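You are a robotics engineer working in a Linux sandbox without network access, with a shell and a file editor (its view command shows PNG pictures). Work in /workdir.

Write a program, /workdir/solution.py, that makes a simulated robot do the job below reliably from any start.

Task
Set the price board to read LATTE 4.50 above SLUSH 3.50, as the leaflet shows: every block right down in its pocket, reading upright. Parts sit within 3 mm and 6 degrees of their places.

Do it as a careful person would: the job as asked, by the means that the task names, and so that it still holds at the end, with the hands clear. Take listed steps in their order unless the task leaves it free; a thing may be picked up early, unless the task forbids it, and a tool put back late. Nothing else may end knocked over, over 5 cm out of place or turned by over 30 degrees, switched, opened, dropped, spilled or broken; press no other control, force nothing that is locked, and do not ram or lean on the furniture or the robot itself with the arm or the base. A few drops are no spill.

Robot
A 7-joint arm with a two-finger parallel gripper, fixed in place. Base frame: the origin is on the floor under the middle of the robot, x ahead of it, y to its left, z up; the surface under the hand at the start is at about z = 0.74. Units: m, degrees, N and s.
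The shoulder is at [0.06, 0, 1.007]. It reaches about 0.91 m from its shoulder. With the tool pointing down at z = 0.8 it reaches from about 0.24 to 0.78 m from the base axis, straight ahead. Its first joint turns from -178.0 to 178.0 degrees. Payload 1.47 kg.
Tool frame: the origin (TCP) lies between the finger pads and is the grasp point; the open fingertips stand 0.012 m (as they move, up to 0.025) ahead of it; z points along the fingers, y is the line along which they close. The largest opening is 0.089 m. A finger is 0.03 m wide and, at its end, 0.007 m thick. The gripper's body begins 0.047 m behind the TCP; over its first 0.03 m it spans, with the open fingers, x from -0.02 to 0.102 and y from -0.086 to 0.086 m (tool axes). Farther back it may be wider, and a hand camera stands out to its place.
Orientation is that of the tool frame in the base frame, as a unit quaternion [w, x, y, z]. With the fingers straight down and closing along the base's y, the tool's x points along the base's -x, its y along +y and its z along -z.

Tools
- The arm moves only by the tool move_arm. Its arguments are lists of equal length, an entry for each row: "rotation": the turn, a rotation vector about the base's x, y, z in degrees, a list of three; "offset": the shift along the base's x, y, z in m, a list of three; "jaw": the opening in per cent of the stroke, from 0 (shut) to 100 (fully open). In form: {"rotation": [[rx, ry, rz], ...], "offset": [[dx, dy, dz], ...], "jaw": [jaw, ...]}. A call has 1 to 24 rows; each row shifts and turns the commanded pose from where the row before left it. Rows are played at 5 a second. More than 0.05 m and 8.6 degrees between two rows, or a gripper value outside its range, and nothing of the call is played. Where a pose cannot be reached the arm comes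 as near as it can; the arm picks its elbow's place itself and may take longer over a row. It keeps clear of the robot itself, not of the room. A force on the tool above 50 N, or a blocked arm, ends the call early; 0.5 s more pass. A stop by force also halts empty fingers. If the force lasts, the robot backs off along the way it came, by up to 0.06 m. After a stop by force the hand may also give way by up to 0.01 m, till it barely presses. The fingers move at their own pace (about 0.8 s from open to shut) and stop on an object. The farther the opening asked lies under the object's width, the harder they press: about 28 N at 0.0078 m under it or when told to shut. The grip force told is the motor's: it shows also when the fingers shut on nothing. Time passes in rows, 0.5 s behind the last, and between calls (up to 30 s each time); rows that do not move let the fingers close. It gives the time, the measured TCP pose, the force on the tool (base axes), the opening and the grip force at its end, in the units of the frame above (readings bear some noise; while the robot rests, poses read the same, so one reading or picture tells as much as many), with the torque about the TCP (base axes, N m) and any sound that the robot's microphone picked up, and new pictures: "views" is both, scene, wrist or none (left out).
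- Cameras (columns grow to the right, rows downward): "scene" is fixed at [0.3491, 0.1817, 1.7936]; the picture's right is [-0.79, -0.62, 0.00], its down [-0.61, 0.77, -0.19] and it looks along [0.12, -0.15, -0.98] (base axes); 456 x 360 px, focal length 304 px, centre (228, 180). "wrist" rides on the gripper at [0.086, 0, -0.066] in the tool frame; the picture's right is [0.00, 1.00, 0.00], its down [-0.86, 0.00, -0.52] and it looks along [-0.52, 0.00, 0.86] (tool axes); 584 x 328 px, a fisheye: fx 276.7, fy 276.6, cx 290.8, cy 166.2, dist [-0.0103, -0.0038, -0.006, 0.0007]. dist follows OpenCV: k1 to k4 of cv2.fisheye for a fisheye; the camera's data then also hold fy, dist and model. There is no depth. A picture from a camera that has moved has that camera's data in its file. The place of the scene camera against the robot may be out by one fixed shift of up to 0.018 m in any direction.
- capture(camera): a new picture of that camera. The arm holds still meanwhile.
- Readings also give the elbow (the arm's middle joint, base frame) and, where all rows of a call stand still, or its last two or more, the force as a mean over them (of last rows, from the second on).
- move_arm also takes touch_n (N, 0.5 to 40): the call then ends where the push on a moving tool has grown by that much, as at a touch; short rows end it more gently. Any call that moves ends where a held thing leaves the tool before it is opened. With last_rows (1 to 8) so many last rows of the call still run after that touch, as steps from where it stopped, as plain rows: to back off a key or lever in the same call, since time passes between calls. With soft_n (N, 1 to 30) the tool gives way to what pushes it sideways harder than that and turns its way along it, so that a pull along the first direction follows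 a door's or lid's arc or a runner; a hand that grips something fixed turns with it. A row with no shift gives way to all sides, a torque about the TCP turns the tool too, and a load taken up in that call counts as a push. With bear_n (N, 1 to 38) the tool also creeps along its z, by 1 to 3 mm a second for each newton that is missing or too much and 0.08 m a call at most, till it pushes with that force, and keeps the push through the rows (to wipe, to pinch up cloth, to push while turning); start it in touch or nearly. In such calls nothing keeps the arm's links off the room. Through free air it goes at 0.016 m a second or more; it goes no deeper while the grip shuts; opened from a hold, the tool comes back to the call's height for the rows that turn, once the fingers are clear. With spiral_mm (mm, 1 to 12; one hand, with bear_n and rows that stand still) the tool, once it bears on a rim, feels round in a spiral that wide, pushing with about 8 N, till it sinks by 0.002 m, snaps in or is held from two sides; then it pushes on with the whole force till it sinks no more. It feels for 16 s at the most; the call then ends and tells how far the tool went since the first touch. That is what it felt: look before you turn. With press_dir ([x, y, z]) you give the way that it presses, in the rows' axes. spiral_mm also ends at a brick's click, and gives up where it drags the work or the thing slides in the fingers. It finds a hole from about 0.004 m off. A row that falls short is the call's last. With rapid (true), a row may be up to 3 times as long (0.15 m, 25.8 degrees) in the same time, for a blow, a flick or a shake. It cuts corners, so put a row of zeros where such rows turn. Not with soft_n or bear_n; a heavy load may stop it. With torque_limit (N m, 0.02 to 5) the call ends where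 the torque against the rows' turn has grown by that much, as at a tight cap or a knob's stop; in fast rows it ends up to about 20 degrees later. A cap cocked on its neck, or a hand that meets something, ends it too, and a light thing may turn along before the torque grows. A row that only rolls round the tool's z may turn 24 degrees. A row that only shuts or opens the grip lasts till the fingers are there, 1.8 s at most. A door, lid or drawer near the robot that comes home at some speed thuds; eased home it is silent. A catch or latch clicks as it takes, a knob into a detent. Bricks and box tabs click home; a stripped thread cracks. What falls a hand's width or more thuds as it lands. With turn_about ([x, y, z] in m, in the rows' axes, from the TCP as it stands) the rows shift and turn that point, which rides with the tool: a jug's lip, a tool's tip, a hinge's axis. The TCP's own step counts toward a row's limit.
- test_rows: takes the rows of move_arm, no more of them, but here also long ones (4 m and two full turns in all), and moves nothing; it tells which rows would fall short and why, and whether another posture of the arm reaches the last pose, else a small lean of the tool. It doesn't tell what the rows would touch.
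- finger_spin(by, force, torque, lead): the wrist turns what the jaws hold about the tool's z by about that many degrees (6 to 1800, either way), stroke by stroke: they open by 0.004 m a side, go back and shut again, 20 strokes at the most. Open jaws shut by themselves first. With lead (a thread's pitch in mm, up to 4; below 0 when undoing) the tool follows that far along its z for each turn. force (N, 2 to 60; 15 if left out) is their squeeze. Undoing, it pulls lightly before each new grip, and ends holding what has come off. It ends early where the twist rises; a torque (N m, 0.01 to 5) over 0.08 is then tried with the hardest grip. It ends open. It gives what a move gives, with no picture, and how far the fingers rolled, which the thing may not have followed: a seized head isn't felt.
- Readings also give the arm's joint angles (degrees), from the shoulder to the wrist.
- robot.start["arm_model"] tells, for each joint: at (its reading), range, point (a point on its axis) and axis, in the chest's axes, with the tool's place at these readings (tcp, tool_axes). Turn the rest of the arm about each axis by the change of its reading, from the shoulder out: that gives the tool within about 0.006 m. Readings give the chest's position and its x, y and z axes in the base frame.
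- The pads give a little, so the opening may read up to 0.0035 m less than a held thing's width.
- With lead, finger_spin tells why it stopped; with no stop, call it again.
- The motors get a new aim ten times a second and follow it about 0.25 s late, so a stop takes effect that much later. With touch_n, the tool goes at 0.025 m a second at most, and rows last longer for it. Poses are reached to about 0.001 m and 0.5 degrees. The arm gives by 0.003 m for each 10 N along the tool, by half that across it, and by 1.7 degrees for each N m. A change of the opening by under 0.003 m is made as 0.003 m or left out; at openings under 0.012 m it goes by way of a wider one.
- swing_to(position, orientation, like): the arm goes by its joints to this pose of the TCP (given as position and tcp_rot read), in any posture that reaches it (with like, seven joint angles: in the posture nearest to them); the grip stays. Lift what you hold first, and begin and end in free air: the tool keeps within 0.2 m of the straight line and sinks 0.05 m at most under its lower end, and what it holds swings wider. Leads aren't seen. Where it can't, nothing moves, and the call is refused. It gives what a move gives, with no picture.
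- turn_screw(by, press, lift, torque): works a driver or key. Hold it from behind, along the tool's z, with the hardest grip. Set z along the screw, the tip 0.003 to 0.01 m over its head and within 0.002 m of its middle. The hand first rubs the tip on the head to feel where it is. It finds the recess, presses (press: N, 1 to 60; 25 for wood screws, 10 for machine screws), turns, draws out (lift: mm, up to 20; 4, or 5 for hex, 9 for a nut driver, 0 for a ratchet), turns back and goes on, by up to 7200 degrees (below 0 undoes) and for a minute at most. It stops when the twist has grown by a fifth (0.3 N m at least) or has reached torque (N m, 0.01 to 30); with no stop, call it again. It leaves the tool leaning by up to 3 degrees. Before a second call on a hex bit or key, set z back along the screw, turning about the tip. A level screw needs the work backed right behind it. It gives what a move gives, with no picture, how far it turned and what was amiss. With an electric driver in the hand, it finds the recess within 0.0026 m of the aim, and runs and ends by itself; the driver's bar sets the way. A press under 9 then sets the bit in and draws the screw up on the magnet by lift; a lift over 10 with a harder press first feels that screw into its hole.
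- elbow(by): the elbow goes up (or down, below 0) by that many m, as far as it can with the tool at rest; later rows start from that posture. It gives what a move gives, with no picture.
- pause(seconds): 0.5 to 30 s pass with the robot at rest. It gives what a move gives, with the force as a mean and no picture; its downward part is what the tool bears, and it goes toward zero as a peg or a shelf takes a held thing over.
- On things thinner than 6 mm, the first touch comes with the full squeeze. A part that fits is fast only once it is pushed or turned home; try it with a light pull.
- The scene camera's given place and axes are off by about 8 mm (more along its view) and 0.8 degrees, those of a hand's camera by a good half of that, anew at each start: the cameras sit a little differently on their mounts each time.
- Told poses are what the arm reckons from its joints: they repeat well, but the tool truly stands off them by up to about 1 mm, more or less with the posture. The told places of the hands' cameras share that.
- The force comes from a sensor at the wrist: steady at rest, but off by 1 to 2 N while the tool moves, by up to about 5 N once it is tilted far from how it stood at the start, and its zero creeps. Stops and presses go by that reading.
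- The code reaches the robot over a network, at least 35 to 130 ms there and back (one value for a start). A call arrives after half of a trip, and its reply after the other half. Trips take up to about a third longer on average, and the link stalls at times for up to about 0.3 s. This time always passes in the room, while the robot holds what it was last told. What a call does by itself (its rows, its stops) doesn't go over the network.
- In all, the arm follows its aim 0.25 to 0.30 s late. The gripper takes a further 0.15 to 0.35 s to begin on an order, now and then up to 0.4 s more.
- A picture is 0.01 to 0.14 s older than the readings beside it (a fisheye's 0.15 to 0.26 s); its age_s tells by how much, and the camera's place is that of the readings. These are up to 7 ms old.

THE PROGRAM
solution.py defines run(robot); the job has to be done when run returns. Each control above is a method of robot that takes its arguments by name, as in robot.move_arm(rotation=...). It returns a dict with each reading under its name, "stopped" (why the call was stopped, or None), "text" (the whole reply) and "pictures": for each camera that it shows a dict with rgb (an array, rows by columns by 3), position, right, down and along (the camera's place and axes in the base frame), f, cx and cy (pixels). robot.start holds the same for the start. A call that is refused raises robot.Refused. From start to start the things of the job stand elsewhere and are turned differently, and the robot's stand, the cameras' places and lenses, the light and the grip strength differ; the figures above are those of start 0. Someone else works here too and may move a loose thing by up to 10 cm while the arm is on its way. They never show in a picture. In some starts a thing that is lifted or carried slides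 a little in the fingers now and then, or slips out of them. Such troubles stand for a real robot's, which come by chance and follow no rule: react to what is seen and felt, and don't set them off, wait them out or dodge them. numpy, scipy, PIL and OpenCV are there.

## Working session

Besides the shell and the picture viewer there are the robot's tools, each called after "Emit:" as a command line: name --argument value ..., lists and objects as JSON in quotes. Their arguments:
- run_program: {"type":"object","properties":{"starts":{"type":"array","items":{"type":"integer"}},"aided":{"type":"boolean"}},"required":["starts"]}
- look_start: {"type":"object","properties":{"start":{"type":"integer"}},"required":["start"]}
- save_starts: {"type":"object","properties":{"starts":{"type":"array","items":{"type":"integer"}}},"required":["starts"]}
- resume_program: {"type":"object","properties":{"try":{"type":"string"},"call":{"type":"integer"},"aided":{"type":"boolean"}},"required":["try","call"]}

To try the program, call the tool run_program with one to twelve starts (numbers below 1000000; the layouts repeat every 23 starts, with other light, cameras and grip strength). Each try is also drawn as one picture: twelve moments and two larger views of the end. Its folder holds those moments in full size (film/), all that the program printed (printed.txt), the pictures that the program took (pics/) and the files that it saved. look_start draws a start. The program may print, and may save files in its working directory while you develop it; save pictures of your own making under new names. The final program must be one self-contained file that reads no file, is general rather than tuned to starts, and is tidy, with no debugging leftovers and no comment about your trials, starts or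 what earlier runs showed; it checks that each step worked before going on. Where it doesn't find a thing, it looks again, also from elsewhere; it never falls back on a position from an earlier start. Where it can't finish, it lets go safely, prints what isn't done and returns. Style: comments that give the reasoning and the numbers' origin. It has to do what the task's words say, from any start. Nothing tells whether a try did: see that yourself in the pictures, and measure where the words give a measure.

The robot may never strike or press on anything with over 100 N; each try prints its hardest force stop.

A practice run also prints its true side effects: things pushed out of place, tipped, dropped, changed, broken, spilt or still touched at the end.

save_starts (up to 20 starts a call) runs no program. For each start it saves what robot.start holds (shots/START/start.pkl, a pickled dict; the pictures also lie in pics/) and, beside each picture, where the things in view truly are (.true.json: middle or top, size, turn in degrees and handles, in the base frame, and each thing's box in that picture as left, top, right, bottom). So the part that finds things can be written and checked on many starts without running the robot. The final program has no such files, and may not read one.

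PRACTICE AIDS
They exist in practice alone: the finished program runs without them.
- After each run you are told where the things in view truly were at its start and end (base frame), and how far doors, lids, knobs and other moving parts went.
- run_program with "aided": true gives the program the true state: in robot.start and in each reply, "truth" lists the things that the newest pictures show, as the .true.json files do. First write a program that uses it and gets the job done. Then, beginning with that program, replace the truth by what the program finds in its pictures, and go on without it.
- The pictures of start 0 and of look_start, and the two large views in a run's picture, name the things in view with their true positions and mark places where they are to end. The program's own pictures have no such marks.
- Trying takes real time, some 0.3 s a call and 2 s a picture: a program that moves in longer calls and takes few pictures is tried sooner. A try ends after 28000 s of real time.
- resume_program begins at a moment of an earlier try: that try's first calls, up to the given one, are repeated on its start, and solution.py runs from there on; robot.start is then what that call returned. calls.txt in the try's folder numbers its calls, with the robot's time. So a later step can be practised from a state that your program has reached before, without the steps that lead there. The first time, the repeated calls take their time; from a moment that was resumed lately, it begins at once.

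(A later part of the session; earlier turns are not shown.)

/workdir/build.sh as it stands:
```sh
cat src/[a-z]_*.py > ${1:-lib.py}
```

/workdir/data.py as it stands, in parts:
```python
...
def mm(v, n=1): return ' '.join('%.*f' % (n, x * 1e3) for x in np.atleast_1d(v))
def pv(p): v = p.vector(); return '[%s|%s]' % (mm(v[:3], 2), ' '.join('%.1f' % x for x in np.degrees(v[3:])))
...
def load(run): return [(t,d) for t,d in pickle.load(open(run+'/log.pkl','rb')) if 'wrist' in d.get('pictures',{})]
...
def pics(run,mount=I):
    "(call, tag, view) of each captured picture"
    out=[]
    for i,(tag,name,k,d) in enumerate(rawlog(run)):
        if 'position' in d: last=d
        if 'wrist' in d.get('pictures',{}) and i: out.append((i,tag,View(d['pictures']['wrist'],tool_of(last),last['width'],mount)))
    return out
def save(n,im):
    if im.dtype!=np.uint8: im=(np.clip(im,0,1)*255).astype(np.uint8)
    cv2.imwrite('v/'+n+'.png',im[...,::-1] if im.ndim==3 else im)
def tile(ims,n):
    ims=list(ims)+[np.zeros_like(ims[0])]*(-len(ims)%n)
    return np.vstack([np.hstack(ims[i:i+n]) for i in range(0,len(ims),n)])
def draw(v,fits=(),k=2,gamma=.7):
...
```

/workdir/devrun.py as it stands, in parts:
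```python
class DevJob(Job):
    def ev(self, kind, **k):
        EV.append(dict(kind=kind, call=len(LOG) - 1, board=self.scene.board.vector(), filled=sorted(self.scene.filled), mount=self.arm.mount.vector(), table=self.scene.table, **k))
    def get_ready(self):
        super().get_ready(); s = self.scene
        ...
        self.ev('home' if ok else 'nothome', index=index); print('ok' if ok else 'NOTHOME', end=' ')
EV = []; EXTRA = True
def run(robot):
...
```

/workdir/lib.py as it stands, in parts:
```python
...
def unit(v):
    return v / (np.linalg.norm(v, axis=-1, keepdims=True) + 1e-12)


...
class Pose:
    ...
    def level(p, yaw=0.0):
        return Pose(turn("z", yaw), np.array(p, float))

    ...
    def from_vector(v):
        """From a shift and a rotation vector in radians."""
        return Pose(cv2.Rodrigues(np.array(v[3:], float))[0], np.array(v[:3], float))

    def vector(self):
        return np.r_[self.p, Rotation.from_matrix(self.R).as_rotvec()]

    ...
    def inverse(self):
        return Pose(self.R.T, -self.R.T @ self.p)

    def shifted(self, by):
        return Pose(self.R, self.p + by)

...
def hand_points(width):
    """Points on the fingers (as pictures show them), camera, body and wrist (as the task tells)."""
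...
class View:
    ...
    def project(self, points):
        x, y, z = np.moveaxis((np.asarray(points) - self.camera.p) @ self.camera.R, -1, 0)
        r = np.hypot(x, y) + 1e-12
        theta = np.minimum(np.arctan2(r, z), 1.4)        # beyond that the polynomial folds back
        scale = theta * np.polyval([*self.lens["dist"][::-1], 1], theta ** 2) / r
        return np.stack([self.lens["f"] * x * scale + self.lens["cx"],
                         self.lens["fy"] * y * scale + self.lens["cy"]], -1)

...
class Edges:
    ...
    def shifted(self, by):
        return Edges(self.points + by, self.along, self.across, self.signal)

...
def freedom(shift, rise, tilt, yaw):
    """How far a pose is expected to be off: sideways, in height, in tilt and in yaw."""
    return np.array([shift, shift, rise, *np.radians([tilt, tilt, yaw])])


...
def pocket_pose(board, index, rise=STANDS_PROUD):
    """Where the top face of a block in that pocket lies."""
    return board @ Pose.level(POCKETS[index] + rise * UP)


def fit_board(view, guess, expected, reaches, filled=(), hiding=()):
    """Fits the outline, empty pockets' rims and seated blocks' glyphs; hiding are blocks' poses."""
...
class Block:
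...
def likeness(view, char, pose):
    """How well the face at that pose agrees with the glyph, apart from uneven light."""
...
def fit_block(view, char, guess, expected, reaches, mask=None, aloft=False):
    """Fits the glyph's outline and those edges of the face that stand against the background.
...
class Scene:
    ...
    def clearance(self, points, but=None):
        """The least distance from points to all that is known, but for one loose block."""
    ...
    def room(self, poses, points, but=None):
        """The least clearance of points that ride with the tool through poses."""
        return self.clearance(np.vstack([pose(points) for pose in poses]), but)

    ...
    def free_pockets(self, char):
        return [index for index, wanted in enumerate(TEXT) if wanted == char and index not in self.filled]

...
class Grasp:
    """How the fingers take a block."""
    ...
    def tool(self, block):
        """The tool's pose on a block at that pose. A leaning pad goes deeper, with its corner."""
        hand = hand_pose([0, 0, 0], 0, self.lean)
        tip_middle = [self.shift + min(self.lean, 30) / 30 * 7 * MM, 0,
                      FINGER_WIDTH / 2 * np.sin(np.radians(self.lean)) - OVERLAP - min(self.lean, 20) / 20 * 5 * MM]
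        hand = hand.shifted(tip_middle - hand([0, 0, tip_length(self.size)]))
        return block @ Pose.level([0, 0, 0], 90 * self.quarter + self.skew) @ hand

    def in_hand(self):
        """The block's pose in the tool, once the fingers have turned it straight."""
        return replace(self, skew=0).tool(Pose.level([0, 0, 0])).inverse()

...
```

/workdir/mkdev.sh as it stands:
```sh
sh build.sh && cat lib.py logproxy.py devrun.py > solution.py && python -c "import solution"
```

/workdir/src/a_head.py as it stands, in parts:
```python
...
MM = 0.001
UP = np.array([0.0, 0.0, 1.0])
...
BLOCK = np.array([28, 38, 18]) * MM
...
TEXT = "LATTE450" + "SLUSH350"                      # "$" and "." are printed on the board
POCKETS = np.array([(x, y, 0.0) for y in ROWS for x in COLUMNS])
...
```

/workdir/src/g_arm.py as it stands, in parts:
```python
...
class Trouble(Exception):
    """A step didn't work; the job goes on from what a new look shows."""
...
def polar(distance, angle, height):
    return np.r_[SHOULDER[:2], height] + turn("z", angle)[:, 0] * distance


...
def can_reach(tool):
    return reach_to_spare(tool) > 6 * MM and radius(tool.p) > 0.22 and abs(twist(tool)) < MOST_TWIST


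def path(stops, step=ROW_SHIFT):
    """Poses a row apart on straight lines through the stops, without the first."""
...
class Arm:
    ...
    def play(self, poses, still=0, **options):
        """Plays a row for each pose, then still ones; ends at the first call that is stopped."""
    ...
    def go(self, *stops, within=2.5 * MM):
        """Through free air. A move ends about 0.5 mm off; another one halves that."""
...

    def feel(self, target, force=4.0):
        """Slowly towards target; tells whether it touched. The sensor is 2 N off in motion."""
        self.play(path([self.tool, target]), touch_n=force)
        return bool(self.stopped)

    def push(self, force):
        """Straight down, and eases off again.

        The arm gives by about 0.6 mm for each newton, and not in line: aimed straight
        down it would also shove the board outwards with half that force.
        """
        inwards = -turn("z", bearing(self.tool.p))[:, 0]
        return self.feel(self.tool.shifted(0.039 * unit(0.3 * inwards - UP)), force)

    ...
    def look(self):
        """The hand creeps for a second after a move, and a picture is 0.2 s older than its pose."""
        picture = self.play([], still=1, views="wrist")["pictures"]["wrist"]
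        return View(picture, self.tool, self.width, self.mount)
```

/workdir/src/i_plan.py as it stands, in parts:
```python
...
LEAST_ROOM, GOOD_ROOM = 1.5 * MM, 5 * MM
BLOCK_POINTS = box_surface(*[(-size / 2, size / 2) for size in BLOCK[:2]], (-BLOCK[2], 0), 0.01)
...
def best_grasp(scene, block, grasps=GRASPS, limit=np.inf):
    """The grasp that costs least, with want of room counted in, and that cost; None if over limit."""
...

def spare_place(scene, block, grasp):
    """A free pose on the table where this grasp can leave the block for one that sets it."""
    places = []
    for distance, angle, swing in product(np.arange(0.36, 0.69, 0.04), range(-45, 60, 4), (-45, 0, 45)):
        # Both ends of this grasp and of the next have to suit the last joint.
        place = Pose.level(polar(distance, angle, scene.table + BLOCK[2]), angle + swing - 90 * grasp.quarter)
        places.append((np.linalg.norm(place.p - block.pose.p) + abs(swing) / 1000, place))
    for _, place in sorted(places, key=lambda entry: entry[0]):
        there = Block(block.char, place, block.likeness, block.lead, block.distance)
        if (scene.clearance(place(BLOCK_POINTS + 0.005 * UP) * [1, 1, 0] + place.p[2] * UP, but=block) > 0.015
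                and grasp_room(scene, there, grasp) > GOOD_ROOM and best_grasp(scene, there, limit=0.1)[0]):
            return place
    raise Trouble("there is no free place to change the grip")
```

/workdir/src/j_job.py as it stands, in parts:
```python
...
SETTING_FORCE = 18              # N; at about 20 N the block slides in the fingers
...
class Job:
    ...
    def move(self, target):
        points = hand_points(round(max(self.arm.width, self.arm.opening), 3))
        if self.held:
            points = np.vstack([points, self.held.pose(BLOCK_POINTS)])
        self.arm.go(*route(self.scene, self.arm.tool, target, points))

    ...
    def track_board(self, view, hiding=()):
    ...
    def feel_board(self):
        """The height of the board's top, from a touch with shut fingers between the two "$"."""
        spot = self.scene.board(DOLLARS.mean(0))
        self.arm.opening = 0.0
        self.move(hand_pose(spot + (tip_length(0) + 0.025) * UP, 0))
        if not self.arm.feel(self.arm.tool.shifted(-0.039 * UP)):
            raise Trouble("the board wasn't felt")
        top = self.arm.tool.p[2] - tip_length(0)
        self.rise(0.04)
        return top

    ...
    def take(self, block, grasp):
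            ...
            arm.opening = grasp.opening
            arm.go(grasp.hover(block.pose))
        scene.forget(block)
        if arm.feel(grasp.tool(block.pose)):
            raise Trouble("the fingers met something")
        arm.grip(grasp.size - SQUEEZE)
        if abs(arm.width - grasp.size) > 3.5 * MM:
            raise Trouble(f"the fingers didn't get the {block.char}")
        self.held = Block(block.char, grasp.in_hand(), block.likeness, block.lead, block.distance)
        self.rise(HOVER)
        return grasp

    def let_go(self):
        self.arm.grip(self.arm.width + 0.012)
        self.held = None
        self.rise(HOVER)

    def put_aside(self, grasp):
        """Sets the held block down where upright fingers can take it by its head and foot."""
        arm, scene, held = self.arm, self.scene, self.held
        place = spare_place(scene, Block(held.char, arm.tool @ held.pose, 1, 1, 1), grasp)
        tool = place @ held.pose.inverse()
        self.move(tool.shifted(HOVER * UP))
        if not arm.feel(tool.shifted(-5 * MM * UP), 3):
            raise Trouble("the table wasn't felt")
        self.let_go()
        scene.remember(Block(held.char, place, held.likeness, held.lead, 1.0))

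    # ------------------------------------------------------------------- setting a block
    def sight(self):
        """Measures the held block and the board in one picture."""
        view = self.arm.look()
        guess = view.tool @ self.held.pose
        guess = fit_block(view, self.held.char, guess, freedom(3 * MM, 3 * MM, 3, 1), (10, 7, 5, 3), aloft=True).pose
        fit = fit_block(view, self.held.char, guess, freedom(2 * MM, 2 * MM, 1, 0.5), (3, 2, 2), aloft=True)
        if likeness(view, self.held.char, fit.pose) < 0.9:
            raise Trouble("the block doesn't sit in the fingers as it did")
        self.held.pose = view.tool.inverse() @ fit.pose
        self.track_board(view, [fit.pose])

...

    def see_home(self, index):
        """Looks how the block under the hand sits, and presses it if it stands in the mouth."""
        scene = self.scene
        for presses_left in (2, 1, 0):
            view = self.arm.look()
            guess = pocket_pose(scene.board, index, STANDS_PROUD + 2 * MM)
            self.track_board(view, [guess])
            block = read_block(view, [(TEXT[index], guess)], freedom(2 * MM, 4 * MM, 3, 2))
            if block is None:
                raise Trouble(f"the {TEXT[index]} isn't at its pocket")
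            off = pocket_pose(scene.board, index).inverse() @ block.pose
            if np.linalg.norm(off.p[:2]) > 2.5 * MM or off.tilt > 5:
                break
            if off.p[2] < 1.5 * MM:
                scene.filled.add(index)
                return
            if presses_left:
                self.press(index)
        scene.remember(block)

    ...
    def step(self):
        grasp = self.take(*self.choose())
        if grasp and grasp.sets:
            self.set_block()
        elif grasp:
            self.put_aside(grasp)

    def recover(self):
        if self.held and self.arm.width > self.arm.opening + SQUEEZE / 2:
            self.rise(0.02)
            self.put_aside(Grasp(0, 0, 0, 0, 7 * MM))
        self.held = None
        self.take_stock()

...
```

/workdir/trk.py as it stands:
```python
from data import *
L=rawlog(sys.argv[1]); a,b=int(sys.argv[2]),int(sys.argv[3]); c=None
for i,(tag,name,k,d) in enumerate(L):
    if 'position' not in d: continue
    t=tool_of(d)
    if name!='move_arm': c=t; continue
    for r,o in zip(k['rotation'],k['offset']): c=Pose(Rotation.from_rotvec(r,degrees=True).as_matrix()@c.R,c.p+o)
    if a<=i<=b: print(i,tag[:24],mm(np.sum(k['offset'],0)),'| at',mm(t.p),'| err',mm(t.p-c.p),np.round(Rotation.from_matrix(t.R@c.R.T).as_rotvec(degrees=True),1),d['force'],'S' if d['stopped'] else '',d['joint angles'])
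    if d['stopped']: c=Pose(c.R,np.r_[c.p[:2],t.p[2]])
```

```bash
cd /workdir && cat >> data.py <<'E'
def evs(run): return pickle.load(open(glob.glob('runs/%s*'%run)[0]+'/ev.pkl','rb'))
def mount_of(run):
    E=evs(run)
    if E: return Pose.from_vector(E[0]['mount'])
    import re
    n=[float(x) for x in re.findall(r'-?\d+\.\d+',open(glob.glob('runs/%s*'%run)[0]+'/printed.txt').readline())[:6]]
    return Pose.from_vector([*np.array(n[:3])*1e-3,*np.radians(n[3:])])
def zoom(v,c,fits,k=4,r=(75,60)):
    u=np.round(v.project(c)).astype(int); im=draw(v,fits,k=k,gamma=.8)
    im=np.pad(im,((600,600),(600,600),(0,0)))
    return im[600+(u[1]-r[1])*k:600+(u[1]+r[1])*k,600+(u[0]-r[0])*k:600+(u[0]+r[0])*k]
E
python -c "
from data import *
ims=[]
for run,n in (('013_start6',3),('013_start1',99)):
    P=[p for p in pics(run,mount_of(run)) if 'sight' in p[1]][:n]
    print([p[0] for p in P])
    for i,t,v in P: ims.append(zoom(v,v.tool([0,0,.02]),[],k=2,r=(85,70)))
save('a',tile(ims,5))
"; python trk.py 013_start1 150 171 | cut -c1-200
```

```text
[33, 51, 75]
[33, 36, 59, 62, 90, 93, 125, 128, 145, 148, 162]
150 /call<play<feel<set_bloc 0.0 -0.3 -7.3 | at 629.1 265.2 793.2 | err 70.6 -313.6 3.9 [-0.3  0.1 -9. ] [-0.1, -0.2, 0.5] S [30.5, 42.1, -7.1, 86.1, 6.0, 52.3, 111.6]
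151 /call<play<feel<push<set -10.2 -4.7 -37.4 | at 628.5 266.1 786.6 | err 80.1 -308.0 30.8 [-0.1 -0.7 -8.9] [0.9, 1.3, 0.1] S [30.8, 42.2, -7.2, 87.3, 6.0, 50.3, 111.6]
152 /call<play<look<let_go<s 0.0 0.0 0.0 | at 628.3 265.8 786.7 | err 79.9 -308.3 0.1 [ 0.2 -0.3 -9.3] [3.3, 2.7, -1.0]  [30.6, 42.2, -7.1, 87.1, 6.3, 50.6, 111.6]
153 /call<play<grip<let_go<l 0.0 0.0 0.0 | at 628.2 265.8 786.7 | err 79.8 -308.3 0.1 [ 0.2 -0.3 -9.3] [-0.2, -0.1, 0.3]  [30.5, 42.3, -7.1, 87.1, 6.3, 50.7, 111.6]
154 /call<play<go<rise<let_g 0.0 0.0 45.0 | at 627.5 264.2 832.5 | err 79.1 -309.9 0.9 [-0.3  0.1 -9.3] [-0.1, 0.0, 0.0]  [30.9, 38.4, -7.7, 85.5, 5.7, 56.6, 111.9]
155 /call<play<look<see_home 0.0 0.0 0.0 | at 627.4 264.3 832.4 | err 79.0 -309.8 0.8 [-0.3  0.1 -9.1] [-0.2, 0.0, 0.0]  [30.9, 38.4, -7.7, 85.5, 5.7, 56.6, 111.9]
156 /call<play<go<move<look_ 82.9 -22.8 -15.7 | at 709.7 241.5 816.8 | err 78.5 -309.8 0.9 [-0.2 -0.5 -9.3] [-0.4, -0.3, 0.2]  [15.7, 56.1, 9.1, 57.6, -8.5, 66.8, 16.2]
157 /call<play<look<look_fro 0.0 0.0 0.0 | at 709.7 241.6 816.8 | err 78.5 -309.7 0.9 [-0.2 -0.5 -9.3] [-0.3, -0.4, 0.2]  [15.7, 56.1, 9.1, 57.6, -8.5, 66.8, 16.3]
158 /call<play<feel<take<tak -1.9 -2.5 -44.9 | at 707.9 239.2 771.7 | err 78.6 -309.6 0.7 [-0.2 -0.3 -9.5] [0.0, 0.0, 0.4]  [15.2, 59.0, 9.0, 59.9, -8.6, 61.8, 15.6]
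159 /call<play<grip<take<tak 0.0 0.0 0.0 | at 707.9 239.1 771.8 | err 78.6 -309.7 0.8 [-0.2 -0.3 -9.3] [0.0, 0.0, 0.3]  [15.2, 59.0, 9.0, 59.9, -8.6, 61.8, 15.4]
160 /call<play<go<rise<take< 0.0 0.0 45.0 | at 708.2 239.6 817.4 | err 78.9 -309.2 1.4 [-0.2 -0.3 -9.3] [-0.2, -0.1, 0.4]  [15.2, 55.6, 9.2, 58.4, -8.1, 66.6, 15.1]
161 /call<play<go<move<set_b -80.4 -178.9 14.3 | at 628.1 60.4 831.3 | err 79.2 -309.4 1.0 [ 0.4  0.1 -9.2] [-0.3, 0.0, 0.3]  [-15.3, 30.6, 24.7, 101.6, -15.6, 51.5, -73.8]
162 /call<play<look<sight<si 0.0 0.0 0.0 | at 628.1 60.6 831.3 | err 79.2 -309.2 1.0 [ 0.4  0.1 -9.2] [-0.4, 0.0, 0.3]  [-15.3, 30.6, 24.7, 101.6, -15.6, 51.5, -73.8]
163 /call<play<go<rise<recov 0.0 0.0 20.0 | at 627.6 60.1 851.0 | err 78.7 -309.7 0.7 [ 0.4  0.1 -9.2] [-0.2, 0.0, 0.0]  [-15.7, 28.8, 25.2, 100.8, -14.6, 53.9, -74.5]
164 /call<play<go<move<put_a 47.7 -17.7 -22.6 | at 675.8 44.0 829.1 | err 79.2 -308.1 1.4 [-0.4  0.2 -9.2] [-0.1, 0.1, 0.2]  [9.5, 37.1, -7.0, 88.2, 5.3, 55.3, 88.9]
165 /call<play<go<move<put_a 23.8 -8.9 -11.3 | at 699.8 34.9 819.1 | err 79.4 -308.3 2.7 [ 0.3  0.5 -9.3] [-0.1, 0.2, 0.2]  [19.7, 44.7, -23.4, 80.5, 19.6, 58.8, 169.2]
166 /call<play<go<move<put_a -0.3 -0.7 -1.0 | at 699.7 33.9 818.7 | err 79.6 -308.6 3.3 [  0.5  -0.6 142.6] [-0.3, 0.4, 0.0]  [46.5, 84.6, -92.6, 76.3, 85.7, 93.7, 175.2]
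167 /call<play<go<move<put_a -0.3 -0.7 -1.0 | at 699.9 35.5 818.6 | err 80.1 -306.3 4.2 [  0.6   0.2 -37.5] [-0.2, -0.1, 0.1]  [46.6, 84.6, -92.6, 76.2, 85.6, 93.6, 175.3]
168 /call<play<go<move<put_a 0.0 0.0 0.0 | at 700.0 35.4 818.7 | err 80.2 -306.4 4.3 [  0.6   0.2 -37.5] [-0.2, -0.1, 0.1]  [46.6, 84.6, -92.6, 76.2, 85.6, 93.6, 175.3]
169 /call<play<go<move<put_a -0.5 -1.0 -0.9 | at 700.0 35.4 818.7 | err 80.7 -305.4 5.2 [  0.   -0.7 139.5] [-0.2, -0.1, 0.1]  [46.6, 84.6, -92.6, 76.2, 85.6, 93.6, 175.3]
170 /call<play<go<move<put_a -0.4 -0.9 -0.7 | at 700.0 35.4 818.7 | err 81.1 -304.5 5.9 [  0.6   0.  -65.7] [-0.2, -0.1, 0.0]  [46.6, 84.6, -92.6, 76.2, 85.6, 93.6, 175.3]
```

View /workdir/v/a.png

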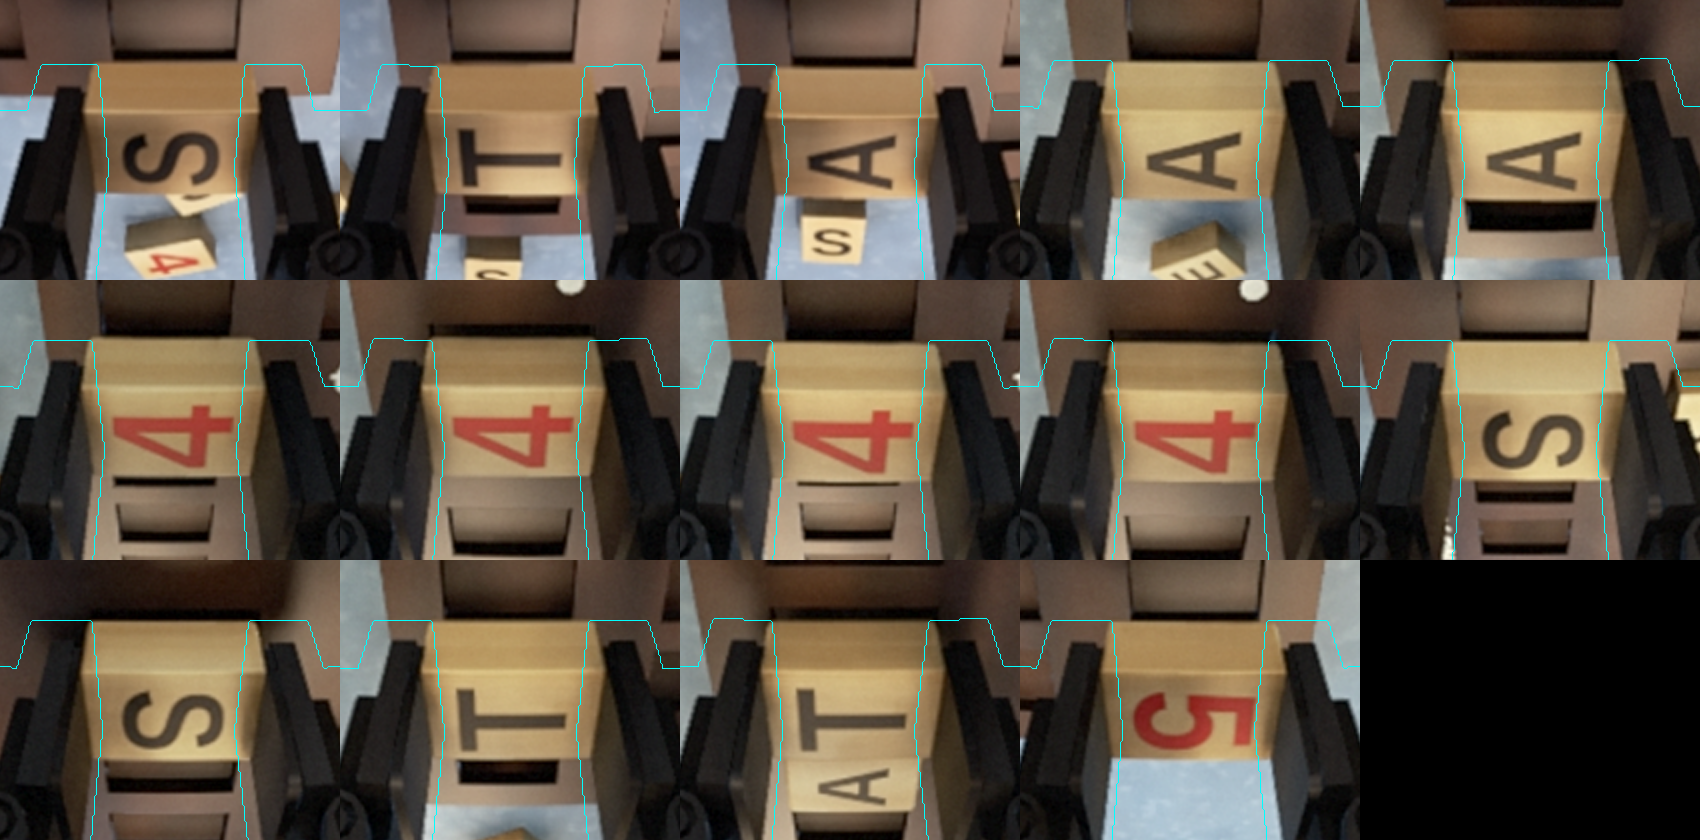

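```bash
cd /workdir && cat > t11.py <<'E'
from data import *
ims=[]
for run in ('013_start1',):
    m=mount_of(run); V={i:v for i,t,v in pics(run,m)}; E=evs(run)
    for k,e in enumerate(E):
        if e['kind']=='pushed' and E[k+1]['kind']=='home':
            idx=E[k+1]['index']; ch=TEXT[idx]
            for ee in (e,E[k+1]):
                v=V[ee['call']]; B=Pose.from_vector(ee['board']); fl=set(e['filled'])
                fb=fit_board(v,B,freedom(2*MM,2*MM,.3,1),(4,2,2),fl,[pocket_pose(B,idx)]); B=fb.pose
                seat=pocket_pose(B,idx)
                f=fit_block(v,ch,seat,freedom(2*MM,2*MM,.1,.5),(4,3,2,2))
                f2=fit_block(v,ch,seat,freedom(2*MM,.01*MM,.1,.5),(4,3,2,2))
                print(ch,ee['kind'],mm(B.p[2]),pv(seat.inverse()@f.pose),pv(seat.inverse()@f2.pose),round(v.tool.yaw))
                f.pose=seat; ims.append(zoom(v,seat.p-[0,0,.005],[f,fb],k=5,r=(65,55)))
save('a',tile(ims[:6],3))
E
python t11.py
```

```text
A pushed 761.8 [-0.47 -0.07 -0.48|0.0 -0.0 -0.0] [0.06 -0.05 -0.00|0.0 -0.0 -0.0] -90
A home 762.0 [0.43 0.13 0.16|0.0 -0.0 0.0] [0.32 0.13 0.00|0.0 -0.0 0.0] -90
4 pushed 761.6 [0.88 -0.77 -0.91|0.0 -0.0 0.0] [1.67 -0.65 -0.00|0.0 -0.0 0.0] -90
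4 home 761.5 [0.08 0.23 -0.28|-0.0 -0.0 -0.1] [0.26 0.24 -0.00|-0.0 -0.0 -0.1] -90
S pushed 762.2 [0.05 0.23 0.39|-0.0 -0.0 0.4] [0.45 0.24 0.00|-0.0 -0.0 0.4] 90
S home 761.9 [0.26 0.31 -0.33|-0.0 -0.0 0.2] [0.04 0.30 -0.00|-0.0 -0.0 0.2] 90
T pushed 761.9 [-1.83 0.01 -1.29|-0.0 -0.0 -0.4] [-0.44 -0.11 -0.00|-0.0 -0.0 -0.4] -90
T home 761.9 [-0.28 -0.10 -0.13|-0.0 -0.0 -0.2] [-0.19 -0.11 -0.00|-0.0 -0.0 -0.2] -90
```

View /workdir/v/a.png

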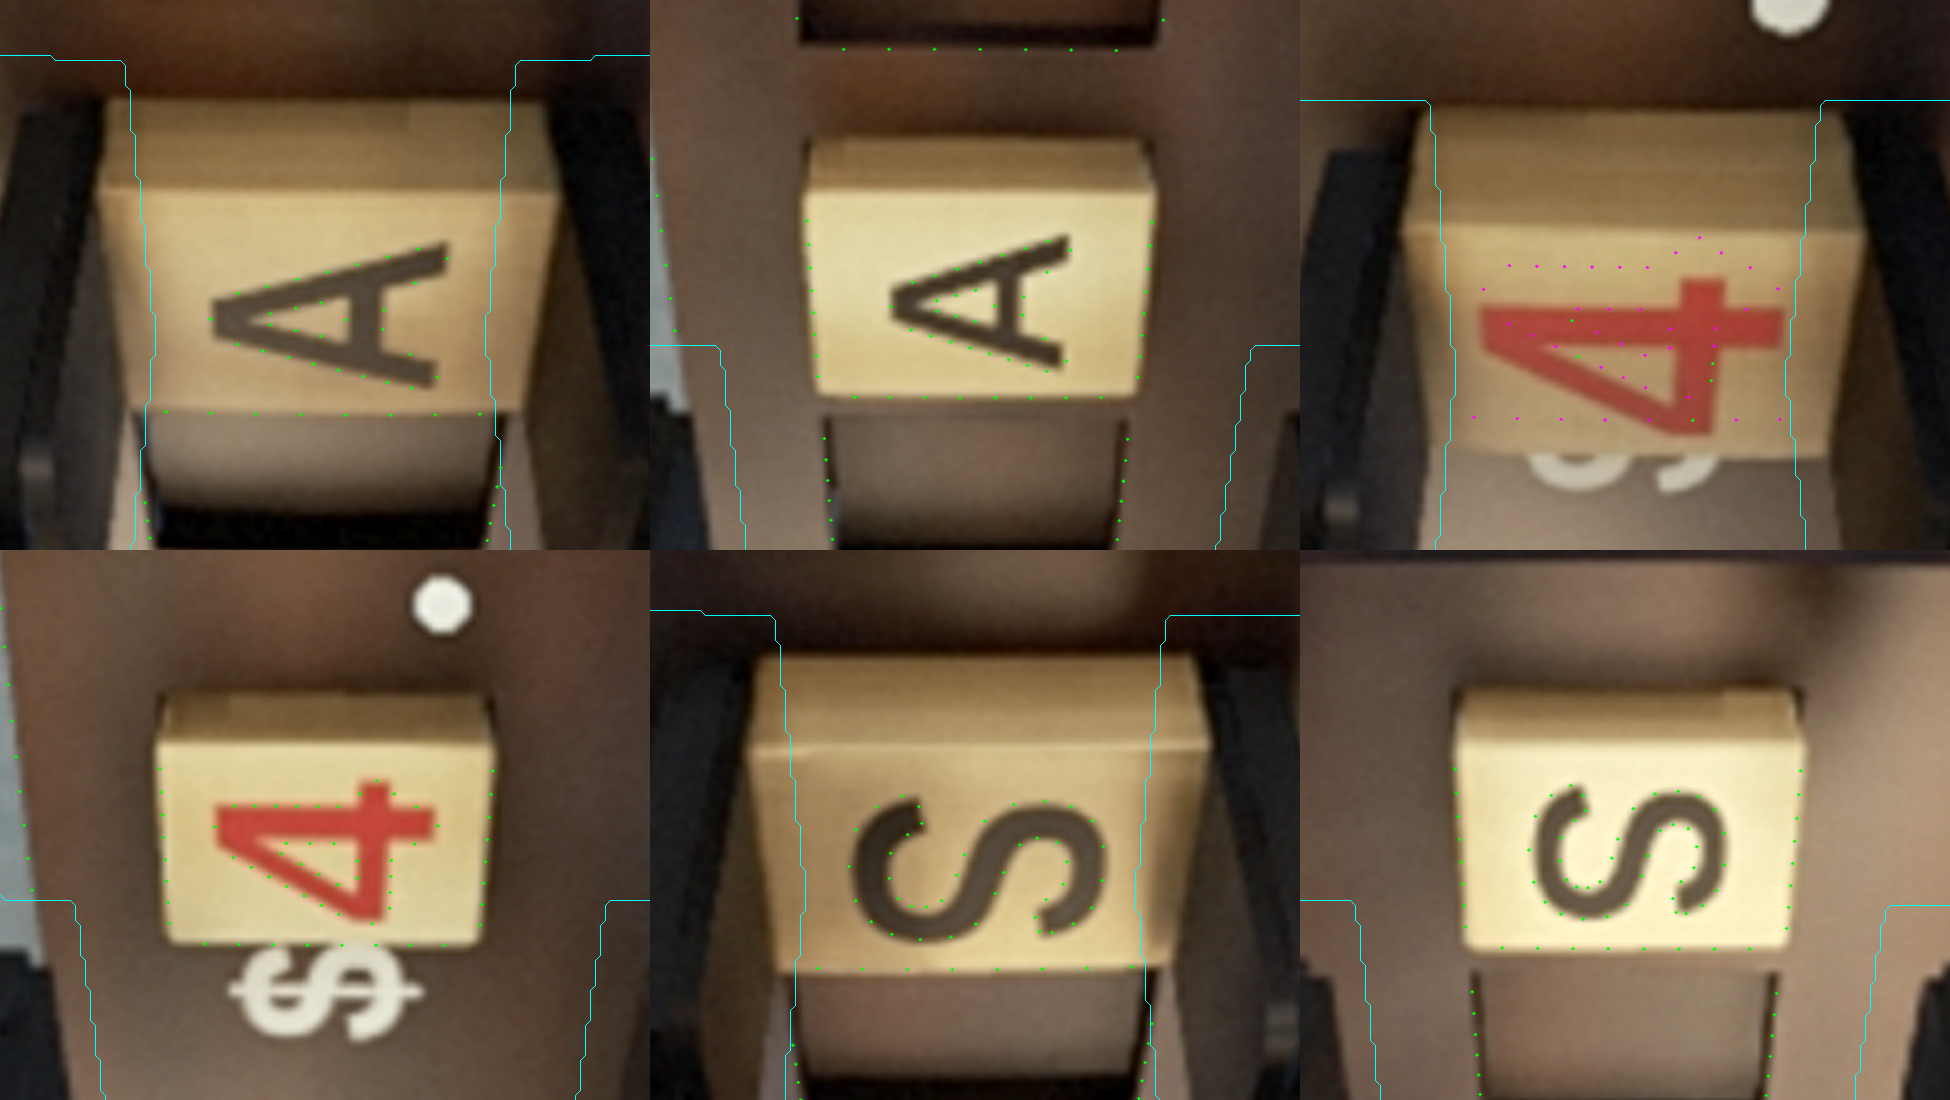

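```bash
cd /workdir && cat > t12.py <<'E'
from data import *
ims=[]
for run,chars,qs in (('013_start6','STA4S',None),('013_start1','AA4444SSTT5',None)):
    P=[p for p in pics(run,mount_of(run)) if 'sight' in p[1]]
    for (i,t,v),ch in zip(P,chars):
        best=max((likeness(v,ch,v.tool@Grasp(q,0,0,0,.007).in_hand().shifted([0,0,z*MM])),q,z) for q in (0,2) for z in range(-8,9))
        g=v.tool@Grasp(best[1],0,0,0,.007).in_hand()
        f0=fit_block(v,ch,g,freedom(3*MM,3*MM,3,1),(10,7,5,3),aloft=True)
        g2=v.tool@Grasp(best[1],0,0,0,.007).in_hand().shifted([0,0,best[2]*MM])
        f=fit_block(v,ch,g2,freedom(1.5*MM,.5*MM,1,.5),(4,3,2),aloft=True)
        print(ch,np.round(best,3),pv(g.inverse()@f0.pose),'%.3f'%likeness(v,ch,f0.pose),pv(g.inverse()@f.pose),'%.3f %.2f'%(likeness(v,ch,f.pose),f.share))
        ims.append(zoom(v,g.p-[0,0,.005],[f],k=4,r=(60,50)))
save('a',tile(ims[:3]+ims[-1:],4))
E
python t12.py
```

```text
S [ 0.761  0.    -1.   ] [1.02 0.04 2.11|0.3 -1.8 0.2] 0.757 [0.46 0.05 1.58|0.2 -1.1 0.1] 0.762 0.89
T [ 0.798  0.    -1.   ] [-1.25 0.12 -0.48|0.2 -2.1 -0.1] 0.848 [-0.12 0.00 0.53|0.1 -1.3 0.0] 0.838 1.00
A [ 0.775  0.    -1.   ] [-2.54 0.02 -0.78|-0.4 0.4 -0.2] 0.840 [-1.39 0.02 0.31|-0.5 0.5 -0.1] 0.825 1.00
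4 [0.813 0.    0.   ] [-1.22 -0.14 -0.98|0.3 0.3 -0.3] 0.819 [-0.67 -0.13 -0.46|0.0 0.3 -0.1] 0.811 1.00
S [ 0.806  0.    -2.   ] [-0.68 -0.19 1.48|0.1 -2.1 -0.1] 0.807 [-0.42 -0.20 1.72|0.0 -1.8 -0.1] 0.805 1.00
A [ 0.937  0.    -1.   ] [-1.82 -0.20 -0.80|0.2 -0.2 -0.3] 0.956 [-0.84 -0.17 0.17|-0.0 -0.0 -0.1] 0.950 1.00
A [ 0.936  0.    -1.   ] [-2.04 -0.20 -0.97|-0.2 -0.4 -0.2] 0.957 [-0.95 -0.18 0.10|-0.3 -0.1 -0.1] 0.952 1.00
4 [0.91 0.   1.  ] [-1.58 -0.29 -1.99|-0.1 0.7 -0.2] 0.958 [-1.12 -0.27 -1.52|-0.2 0.7 -0.1] 0.956 1.00
4 [0.922 0.    0.   ] [-1.74 -0.37 -2.00|-0.1 0.8 -0.3] 0.960 [-0.79 -0.32 -1.05|-0.3 0.9 -0.2] 0.954 1.00
4 [ 0.942  0.    -1.   ] [-1.39 -0.29 -0.42|-0.0 1.6 -0.7] 0.957 [-0.75 -0.25 0.21|-0.3 1.5 -0.4] 0.954 1.00
4 [ 0.905  0.    -1.   ] [-1.75 -0.76 -0.46|-0.1 1.5 -0.7] 0.955 [-1.07 -0.72 0.20|-0.4 1.5 -0.4] 0.952 1.00
S [ 0.865  2.    -1.   ] [1.16 0.54 -0.30|0.0 -0.2 -0.2] 0.907 [0.76 0.52 0.10|0.1 -0.1 -0.1] 0.903 1.00
S [ 0.846  2.    -1.   ] [1.02 0.64 -0.29|0.1 -0.2 -0.1] 0.908 [0.63 0.63 0.11|0.2 -0.1 -0.1] 0.904 1.00
T [ 0.888  0.    -1.   ] [-1.95 -0.32 -1.23|0.4 -1.6 -0.0] 0.961 [-0.58 -0.43 0.09|0.3 -0.9 0.0] 0.957 1.00
T [ 0.886  0.    -1.   ] [-1.79 -0.40 -0.57|0.1 0.3 0.2] 0.957 [-0.92 -0.46 0.28|0.2 0.5 0.1] 0.951 0.82
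5 [ 0.841  2.    -1.   ] [0.74 0.51 0.43|0.0 -0.1 -0.2] 0.874 [0.58 0.51 0.59|0.0 -0.1 -0.1] 0.873 1.00
```

View /workdir/v/a.png

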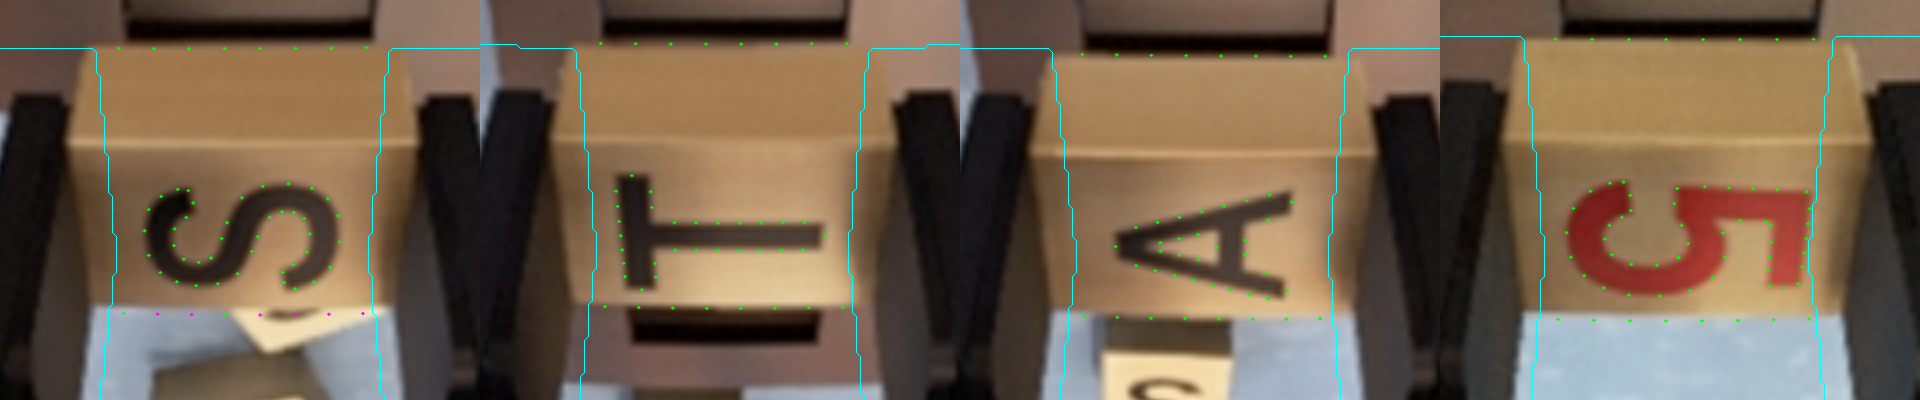

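```bash
cd /workdir && python - <<'E'
p='src/j_job.py'; s=open(p).read()
a=s.index('    def sight(self):'); b=s.index('    def see_home')
s=s[:a]+'''    def sight(self, resting):
        """Measures the board and the held block, which may have slid, in one picture.

        A picture leaves the block's distance open by 1 to 2 mm. Resting on the board,
        its height is known, and with that its place to about 0.3 mm.
        """
        view, char = self.arm.look(), self.held.char
        last = view.tool @ self.held.pose
        self.track_board(view, [last])
        if resting:
            last = last.shifted((self.scene.board.p[2] + BLOCK[2] - last.p[2]) * UP)
        way = last.R[:, 0] if resting else last.R[:, 2]
        guess = max((last.shifted(slide * MM * way) for slide in range(-8, 9)),
                    key=lambda pose: likeness(view, char, pose))
        fit = fit_block(view, char, guess, freedom(1 * MM, (0.05 if resting else 0.7) * MM, 1, 0.5),
                        (5, 3, 2, 2), aloft=True)
        if fit.share < 0.6:
            raise Trouble(f"the {char} doesn't sit in the fingers as it did")
        self.held.pose = view.tool.inverse() @ fit.pose

    def set_block(self):
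        arm, scene = self.arm, self.scene
        index = scene.free_pockets(self.held.char)[0]

        def over_pocket(gap, aside=0.0):
            block = pocket_pose(scene.board, index, BLOCK[2] + gap) @ Pose.level([0, aside, 0])
            return block @ self.held.pose.inverse()

        def gap():
            return (arm.tool.p - over_pocket(0).p)[2]

        # The first touch is on the strip between the rows, where the block is sure to rest on the top.
        strip = -np.sign(POCKETS[index, 1]) * 8 * MM
        self.move(over_pocket(0.037, strip))
        self.sight(resting=False)
        if not arm.feel(over_pocket(5 * MM, strip), over_pocket(-6 * MM, strip)) or gap() > 5 * MM:
            raise Trouble("the block didn't come to rest on the board")
        for _ in range(4):
            self.sight(resting=True)
            arm.go(arm.tool.shifted(3 * MM * UP), over_pocket(3 * MM), within=0.35 * MM)
            arm.feel(over_pocket(2 * MM), over_pocket(-6 * MM))
            self.ev('touch', gap=gap(), off=(pocket_pose(scene.board, index).inverse() @ arm.tool @ self.held.pose).vector(), index=index)
            if gap() < -0.6 * MM:                        # the mouth is 1.4 mm deep
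                break
        arm.push(SETTING_FORCE)
        self.let_go()
        self.see_home(index)

'''+s[b:]
s=s.replace('''    def put_aside(self, grasp):''','''    def put_aside(self):''')
s=s.replace('''        place = spare_place(scene, Block(held.char, arm.tool @ held.pose, 1, 1, 1), grasp)
''','''        place = spare_place(scene, held, arm.tool, arm.width)
''')
s=s.replace("self.put_aside(grasp)","self.put_aside()").replace("self.put_aside(Grasp(0, 0, 0, 0, 7 * MM))","self.put_aside()")
s=s.replace("if not arm.feel(tool.shifted(-5 * MM * UP), 3):","if not arm.feel(tool.shifted(4 * MM * UP), tool.shifted(-6 * MM * UP)):")
s=s.replace("arm.feel(self.arm.tool.shifted(-0.039 * UP))","arm.feel(self.arm.tool.shifted(-0.039 * UP))")
s=s.replace('''        self.held = Block(block.char, grasp.in_hand(), block.likeness, block.lead, block.distance)
''','''        self.held = replace(block, pose=grasp.in_hand())
''')
open(p,'w').write(s)

p='src/g_arm.py'; s=open(p).read()
a=s.index('    def feel(self'); b=s.index('    def push')
s=s[:a]+'''    def feel(self, target, beyond=None, force=4.0):
        """To target and then gently on to beyond; tells whether it touched on the way.

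        The sensor is up to 2 N off while the hand moves.
        """
        self.play(path([self.tool, target]) + (path([target, beyond], 2 * MM) if beyond else []), touch_n=force)
        return bool(self.stopped)

'''+s[b:]
s=s.replace("unit(0.3 * inwards - UP)), force)","unit(0.3 * inwards - UP)), force=force)")
open(p,'w').write(s)

p='src/i_plan.py'; s=open(p).read()
a=s.index('def spare_place')
s=s[:a]+'''def spare_place(scene, held, tool, width):
    """The nearest free pose on the table at which the held block can be left for a grasp that sets it."""
    heading = held.pose.inverse().yaw                    # the hand's, against the block's x
    places = [Pose.level(polar(distance, angle, scene.table + BLOCK[2]), angle + swing - heading)
              for swing, distance, angle in product((0, -45, 45), np.arange(0.36, 0.69, 0.04), range(-45, 60, 4))]
    for place in sorted(places, key=lambda place: np.linalg.norm(place.p - tool.p)):
        there = place @ held.pose.inverse()
        if (can_reach(there) and scene.clearance(place(BLOCK_POINTS * [1, 1, 0])) > 0.015
                and scene.room([there.shifted(3 * MM * UP)], hand_points(round(width + 0.012, 3))) > GOOD_ROOM
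                and best_grasp(scene, replace(held, pose=place), limit=0.1)[0]):
            return place
    raise Trouble("there is no free place for the block")

'''
open(p,'w').write(s)

p='devrun.py'; s=open(p).read()
a=s.index('    def sight'); b=s.index('    def let_go')
s=s[:a]+'''    def sight(self, resting):
        h0 = self.held.pose; super().sight(resting)
        self.ev('sight', char=self.held.char, held=self.held.pose.vector(), h0=h0.vector(), resting=resting)
        d = (h0.inverse() @ self.held.pose).vector()
        if abs(d[:3]).max() > 2.5 * MM or abs(d[3:]).max() > .05: print('SLID', pv(h0.inverse() @ self.held.pose), end=' ')
'''+s[b:]
s=s.replace('''    def ev(self, kind, **k):
''','''    def ev(self, kind, **k):
        if kind == 'touch': print('g%s(%s)' % (mm(k['gap']), mm(k['off'][:2])), end=' ')
''').replace("EXTRA = True","EXTRA = False")
open(p,'w').write(s)
E
sh mkdev.sh
```

```text
(no output)
```

Emit:
run_program --starts '[1,6]' --aided true

```text
start 1: the program ran to its end; ended at 928 s after 537 calls; force stops 0; side effects: none; picture: runs/014_start1/film.png
truly, at the start (base frame, m): price board middle [0.59, 0.184, 0.751], turned -90.0 degrees; letter block middle [0.734, 0.403, 0.749], turned -62.0 degrees; letter block middle [0.453, 0.061, 0.749], turned -101.0 degrees; letter block middle [0.733, -0.131, 0.749], turned 180.0 degrees; letter block middle [0.633, -0.179, 0.749], turned -103.0 degrees; letter block middle [0.63, 0.45, 0.749], turned -57.0 degrees; number block middle [0.542, -0.068, 0.749], turned -87.0 degrees; number block middle [0.709, 0.239, 0.749], turned -171.0 degrees; number block middle [0.725, 0.506, 0.749], turned -179.0 degrees; letter block middle [0.656, -0.076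, 0.749], turned -177.0 degrees; letter block middle [0.674, 0.558, 0.749], turned -106.0 degrees; letter block middle [0.757, 0.046, 0.749], turned -9.0 degrees; letter block middle [0.49, 0.426, 0.749], turned -61.0 degrees; letter block middle [0.734, -0.053, 0.749], turned -176.0 degrees; number block middle [0.743, 0.309, 0.749], turned -106.0 degrees; number block middle [0.55, 0.422, 0.749], turned -89.0 degrees
truly, at the end (base frame, m): price board middle [0.584, 0.175, 0.751], turned -74.0 degrees; letter block middle [0.579, 0.345, 0.765], turned -75.0 degrees; letter block middle [0.59, 0.306, 0.764], turned -74.0 degrees; letter block middle [0.602, 0.266, 0.764], turned -75.0 degrees; letter block middle [0.459, 0.233, 0.754], turned 32.0 degrees; letter block middle [0.625, 0.187, 0.764], turned -74.0 degrees; number block middle [0.644, 0.119, 0.764], turned -74.0 degrees; number block middle [0.658, 0.068, 0.764], turned -74.0 degrees; number block middle [0.605, 0.01, 0.764], turned 106.0 degrees; letter block middle [0.514, 0.326, 0.764], turned -75.0 degrees; letter block middle [0.525, 0.287, 0.765], turned -75.0 degrees; letter block middle [0.537, 0.247, 0.764], turned -75.0 degrees; letter block middle [0.548, 0.208, 0.765], turned -75.0 degrees; letter block middle [0.559, 0.169, 0.764], turned -74.0 degrees; number block middle [0.579, 0.1, 0.764], turned -74.0 degrees; number block middle [0.593, 0.049, 0.764], turned -75.0 degrees
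ready 27 [-0.56 0.97 -1.88|-0.1 -0.1 -0.1] [0.8 2.  0.5 1.2 1. ] 739.3 16 [] [804.00 184.00 739.30|0.0 0.0 -88.0]

27 A  g-1.9(0.1 0.2) ok 
44 4  g-2.3(-0.5 0.4) ok 
61 T  the block didn't come to rest on the board

74 T replan 
76 T replan 
79 T  the board isn't where it was
the T isn't where it was

143 S  g-1.2(-0.2 0.4) ok 
159 0  g-2.8(-0.4 -0.0) ok 
175 5  g-1.4(-0.4 0.8) ok 
192 T  g-2.6(-0.0 0.5) ok 
207 H  g-1.2(-0.1 0.6) press ok 
231 S  g-2.8(-0.0 0.1) ok 
249 5  g-2.8(-0.6 0.3) ok 
266 U aside q1 l0 k0 
275 U  g-2.0(0.2 0.5) ok 
292 E aside q1 l10 k0 
301 E  g-2.2(0.2 0.6) ok 
317 3 aside q1 l20 k0 
326 3  SLID [-0.52 -0.25 -2.57|-0.3 0.1 -0.3] g-2.6(-0.2 0.6) ok 
341 L aside q1 l20 k0 
350 L  SLID [-0.44 -0.44 -3.15|-0.1 -1.2 -0.1] g-1.5(-0.1 0.8) ok 
367 L aside q2 l40 k0 
376 L  g0.1(-0.5 0.5) SLID [-3.16 0.15 0.34|0.1 2.3 -0.2] g1.7(-0.2 0.2) g-0.2(-0.6 0.1) g1.7(-0.3 0.6) press press NOTHOME 
420 L  g-2.2(-0.4 -0.1) ok 
439 0 aside q2 l50 k0 
448 0 replan 
451 0  g-0.7(0.5 0.5) press ok no block is in sight and reach
the T isn't where it was
the T isn't where it was

filled 15

start 6: the program ran to its end; ended at 664 s after 364 calls; force stops 0; side effects: none; picture: runs/014_start6/film.png
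truly, at the start (base frame, m): price board middle [0.556, 0.203, 0.751], turned 89.0 degrees; letter block middle [0.697, 0.425, 0.749], turned -103.0 degrees; letter block middle [0.418, 0.027, 0.749], turned -73.0 degrees; letter block middle [0.729, -0.067, 0.749], turned -172.0 degrees; letter block middle [0.714, -0.149, 0.749], turned -86.0 degrees; letter block middle [0.637, 0.449, 0.749], turned -70.0 degrees; number block middle [0.575, -0.101, 0.749], turned -71.0 degrees; number block middle [0.677, 0.251, 0.749], turned -160.0 degrees; number block middle [0.747, 0.518, 0.749], turned 168.0 degrees; letter block middle [0.585, -0.041, 0.749], turned -153.0 degrees; letter block middle [0.621, 0.557, 0.749], turned -107.0 degrees; letter block middle [0.682, 0.042, 0.749], turned 26.0 degrees; letter block middle [0.428, 0.448, 0.749], turned -45.0 degrees; letter block middle [0.644, -0.091, 0.749], turned 171.0 degrees; number block middle [0.688, 0.351, 0.749], turned -71.0 degrees; number block middle [0.547, 0.477, 0.749], turned -66.0 degrees
truly, at the end (base frame, m): price board middle [0.552, 0.202, 0.751], turned 89.0 degrees; letter block middle [0.575, 0.078, 0.764], turned 89.0 degrees; letter block middle [0.507, 0.079, 0.764], turned 88.0 degrees; letter block middle [0.509, 0.161, 0.765], turned 89.0 degrees; letter block middle [0.508, 0.121, 0.764], turned 88.0 degrees; letter block middle [0.51, 0.202, 0.764], turned 89.0 degrees; number block middle [0.512, 0.273, 0.764], turned 89.0 degrees; number block middle [0.58, 0.325, 0.764], turned 89.0 degrees; number block middle [0.581, 0.366, 0.764], turned 88.0 degrees; letter block middle [0.577, 0.16, 0.764], turned 88.0 degrees; letter block middle [0.506, 0.038, 0.764], turned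 89.0 degrees; letter block middle [0.576, 0.119, 0.764], turned 89.0 degrees; letter block middle [0.574, 0.037, 0.765], turned 89.0 degrees; letter block middle [0.578, 0.201, 0.764], turned 89.0 degrees; number block middle [0.579, 0.272, 0.764], turned 89.0 degrees; number block middle [0.513, 0.326, 0.765], turned 89.0 degrees
ready 27 [1.92 -3.04 -9.19|0.4 -0.4 -0.0] [0.9 1.6 0.4 0.7 0.8] 740.3 16 [] [748.00 212.00 740.30|-0.0 -0.0 -94.0]

27 S  g-1.7(-0.4 -0.2) ok 
42 A  g-2.1(-0.7 -0.2) ok 
59 4  stopped in row 20: the held thing left the tool; the commanded pose is now the measured one

70 4  g-1.0(-0.2 0.1) ok 
88 5  g-1.5(0.0 -0.2) ok 
103 H  g-2.3(0.5 -0.4) ok 
120 S  stopped in row 6: the held thing left the tool; the commanded pose is now the measured one

132 S  g-1.1(-0.1 -0.2) ok 
148 T  g-2.3(0.0 -0.1) ok 
165 T  g-2.1(0.3 -0.1) ok 
180 0  g-1.9(0.7 -0.6) ok 
197 5  g-0.8(-0.1 -0.1) ok 
212 U aside q1 l0 k0 
222 U  g-2.5(0.1 -0.2) ok 
239 E aside q1 l10 k0 
248 E  g-2.3(0.3 -0.2) ok 
263 3 aside q1 l10 k0 
272 3  g-2.2(0.9 -0.4) ok 
289 L aside q2 l20 k0 
298 L  g-2.5(0.3 -0.3) ok 
315 L aside q1 l20 k0 
324 L  g-3.3(0.0 -0.7) ok 
339 0 aside q3 l50 k-12 
348 0  g-3.2(0.5 0.2) ok 
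filled 16
```

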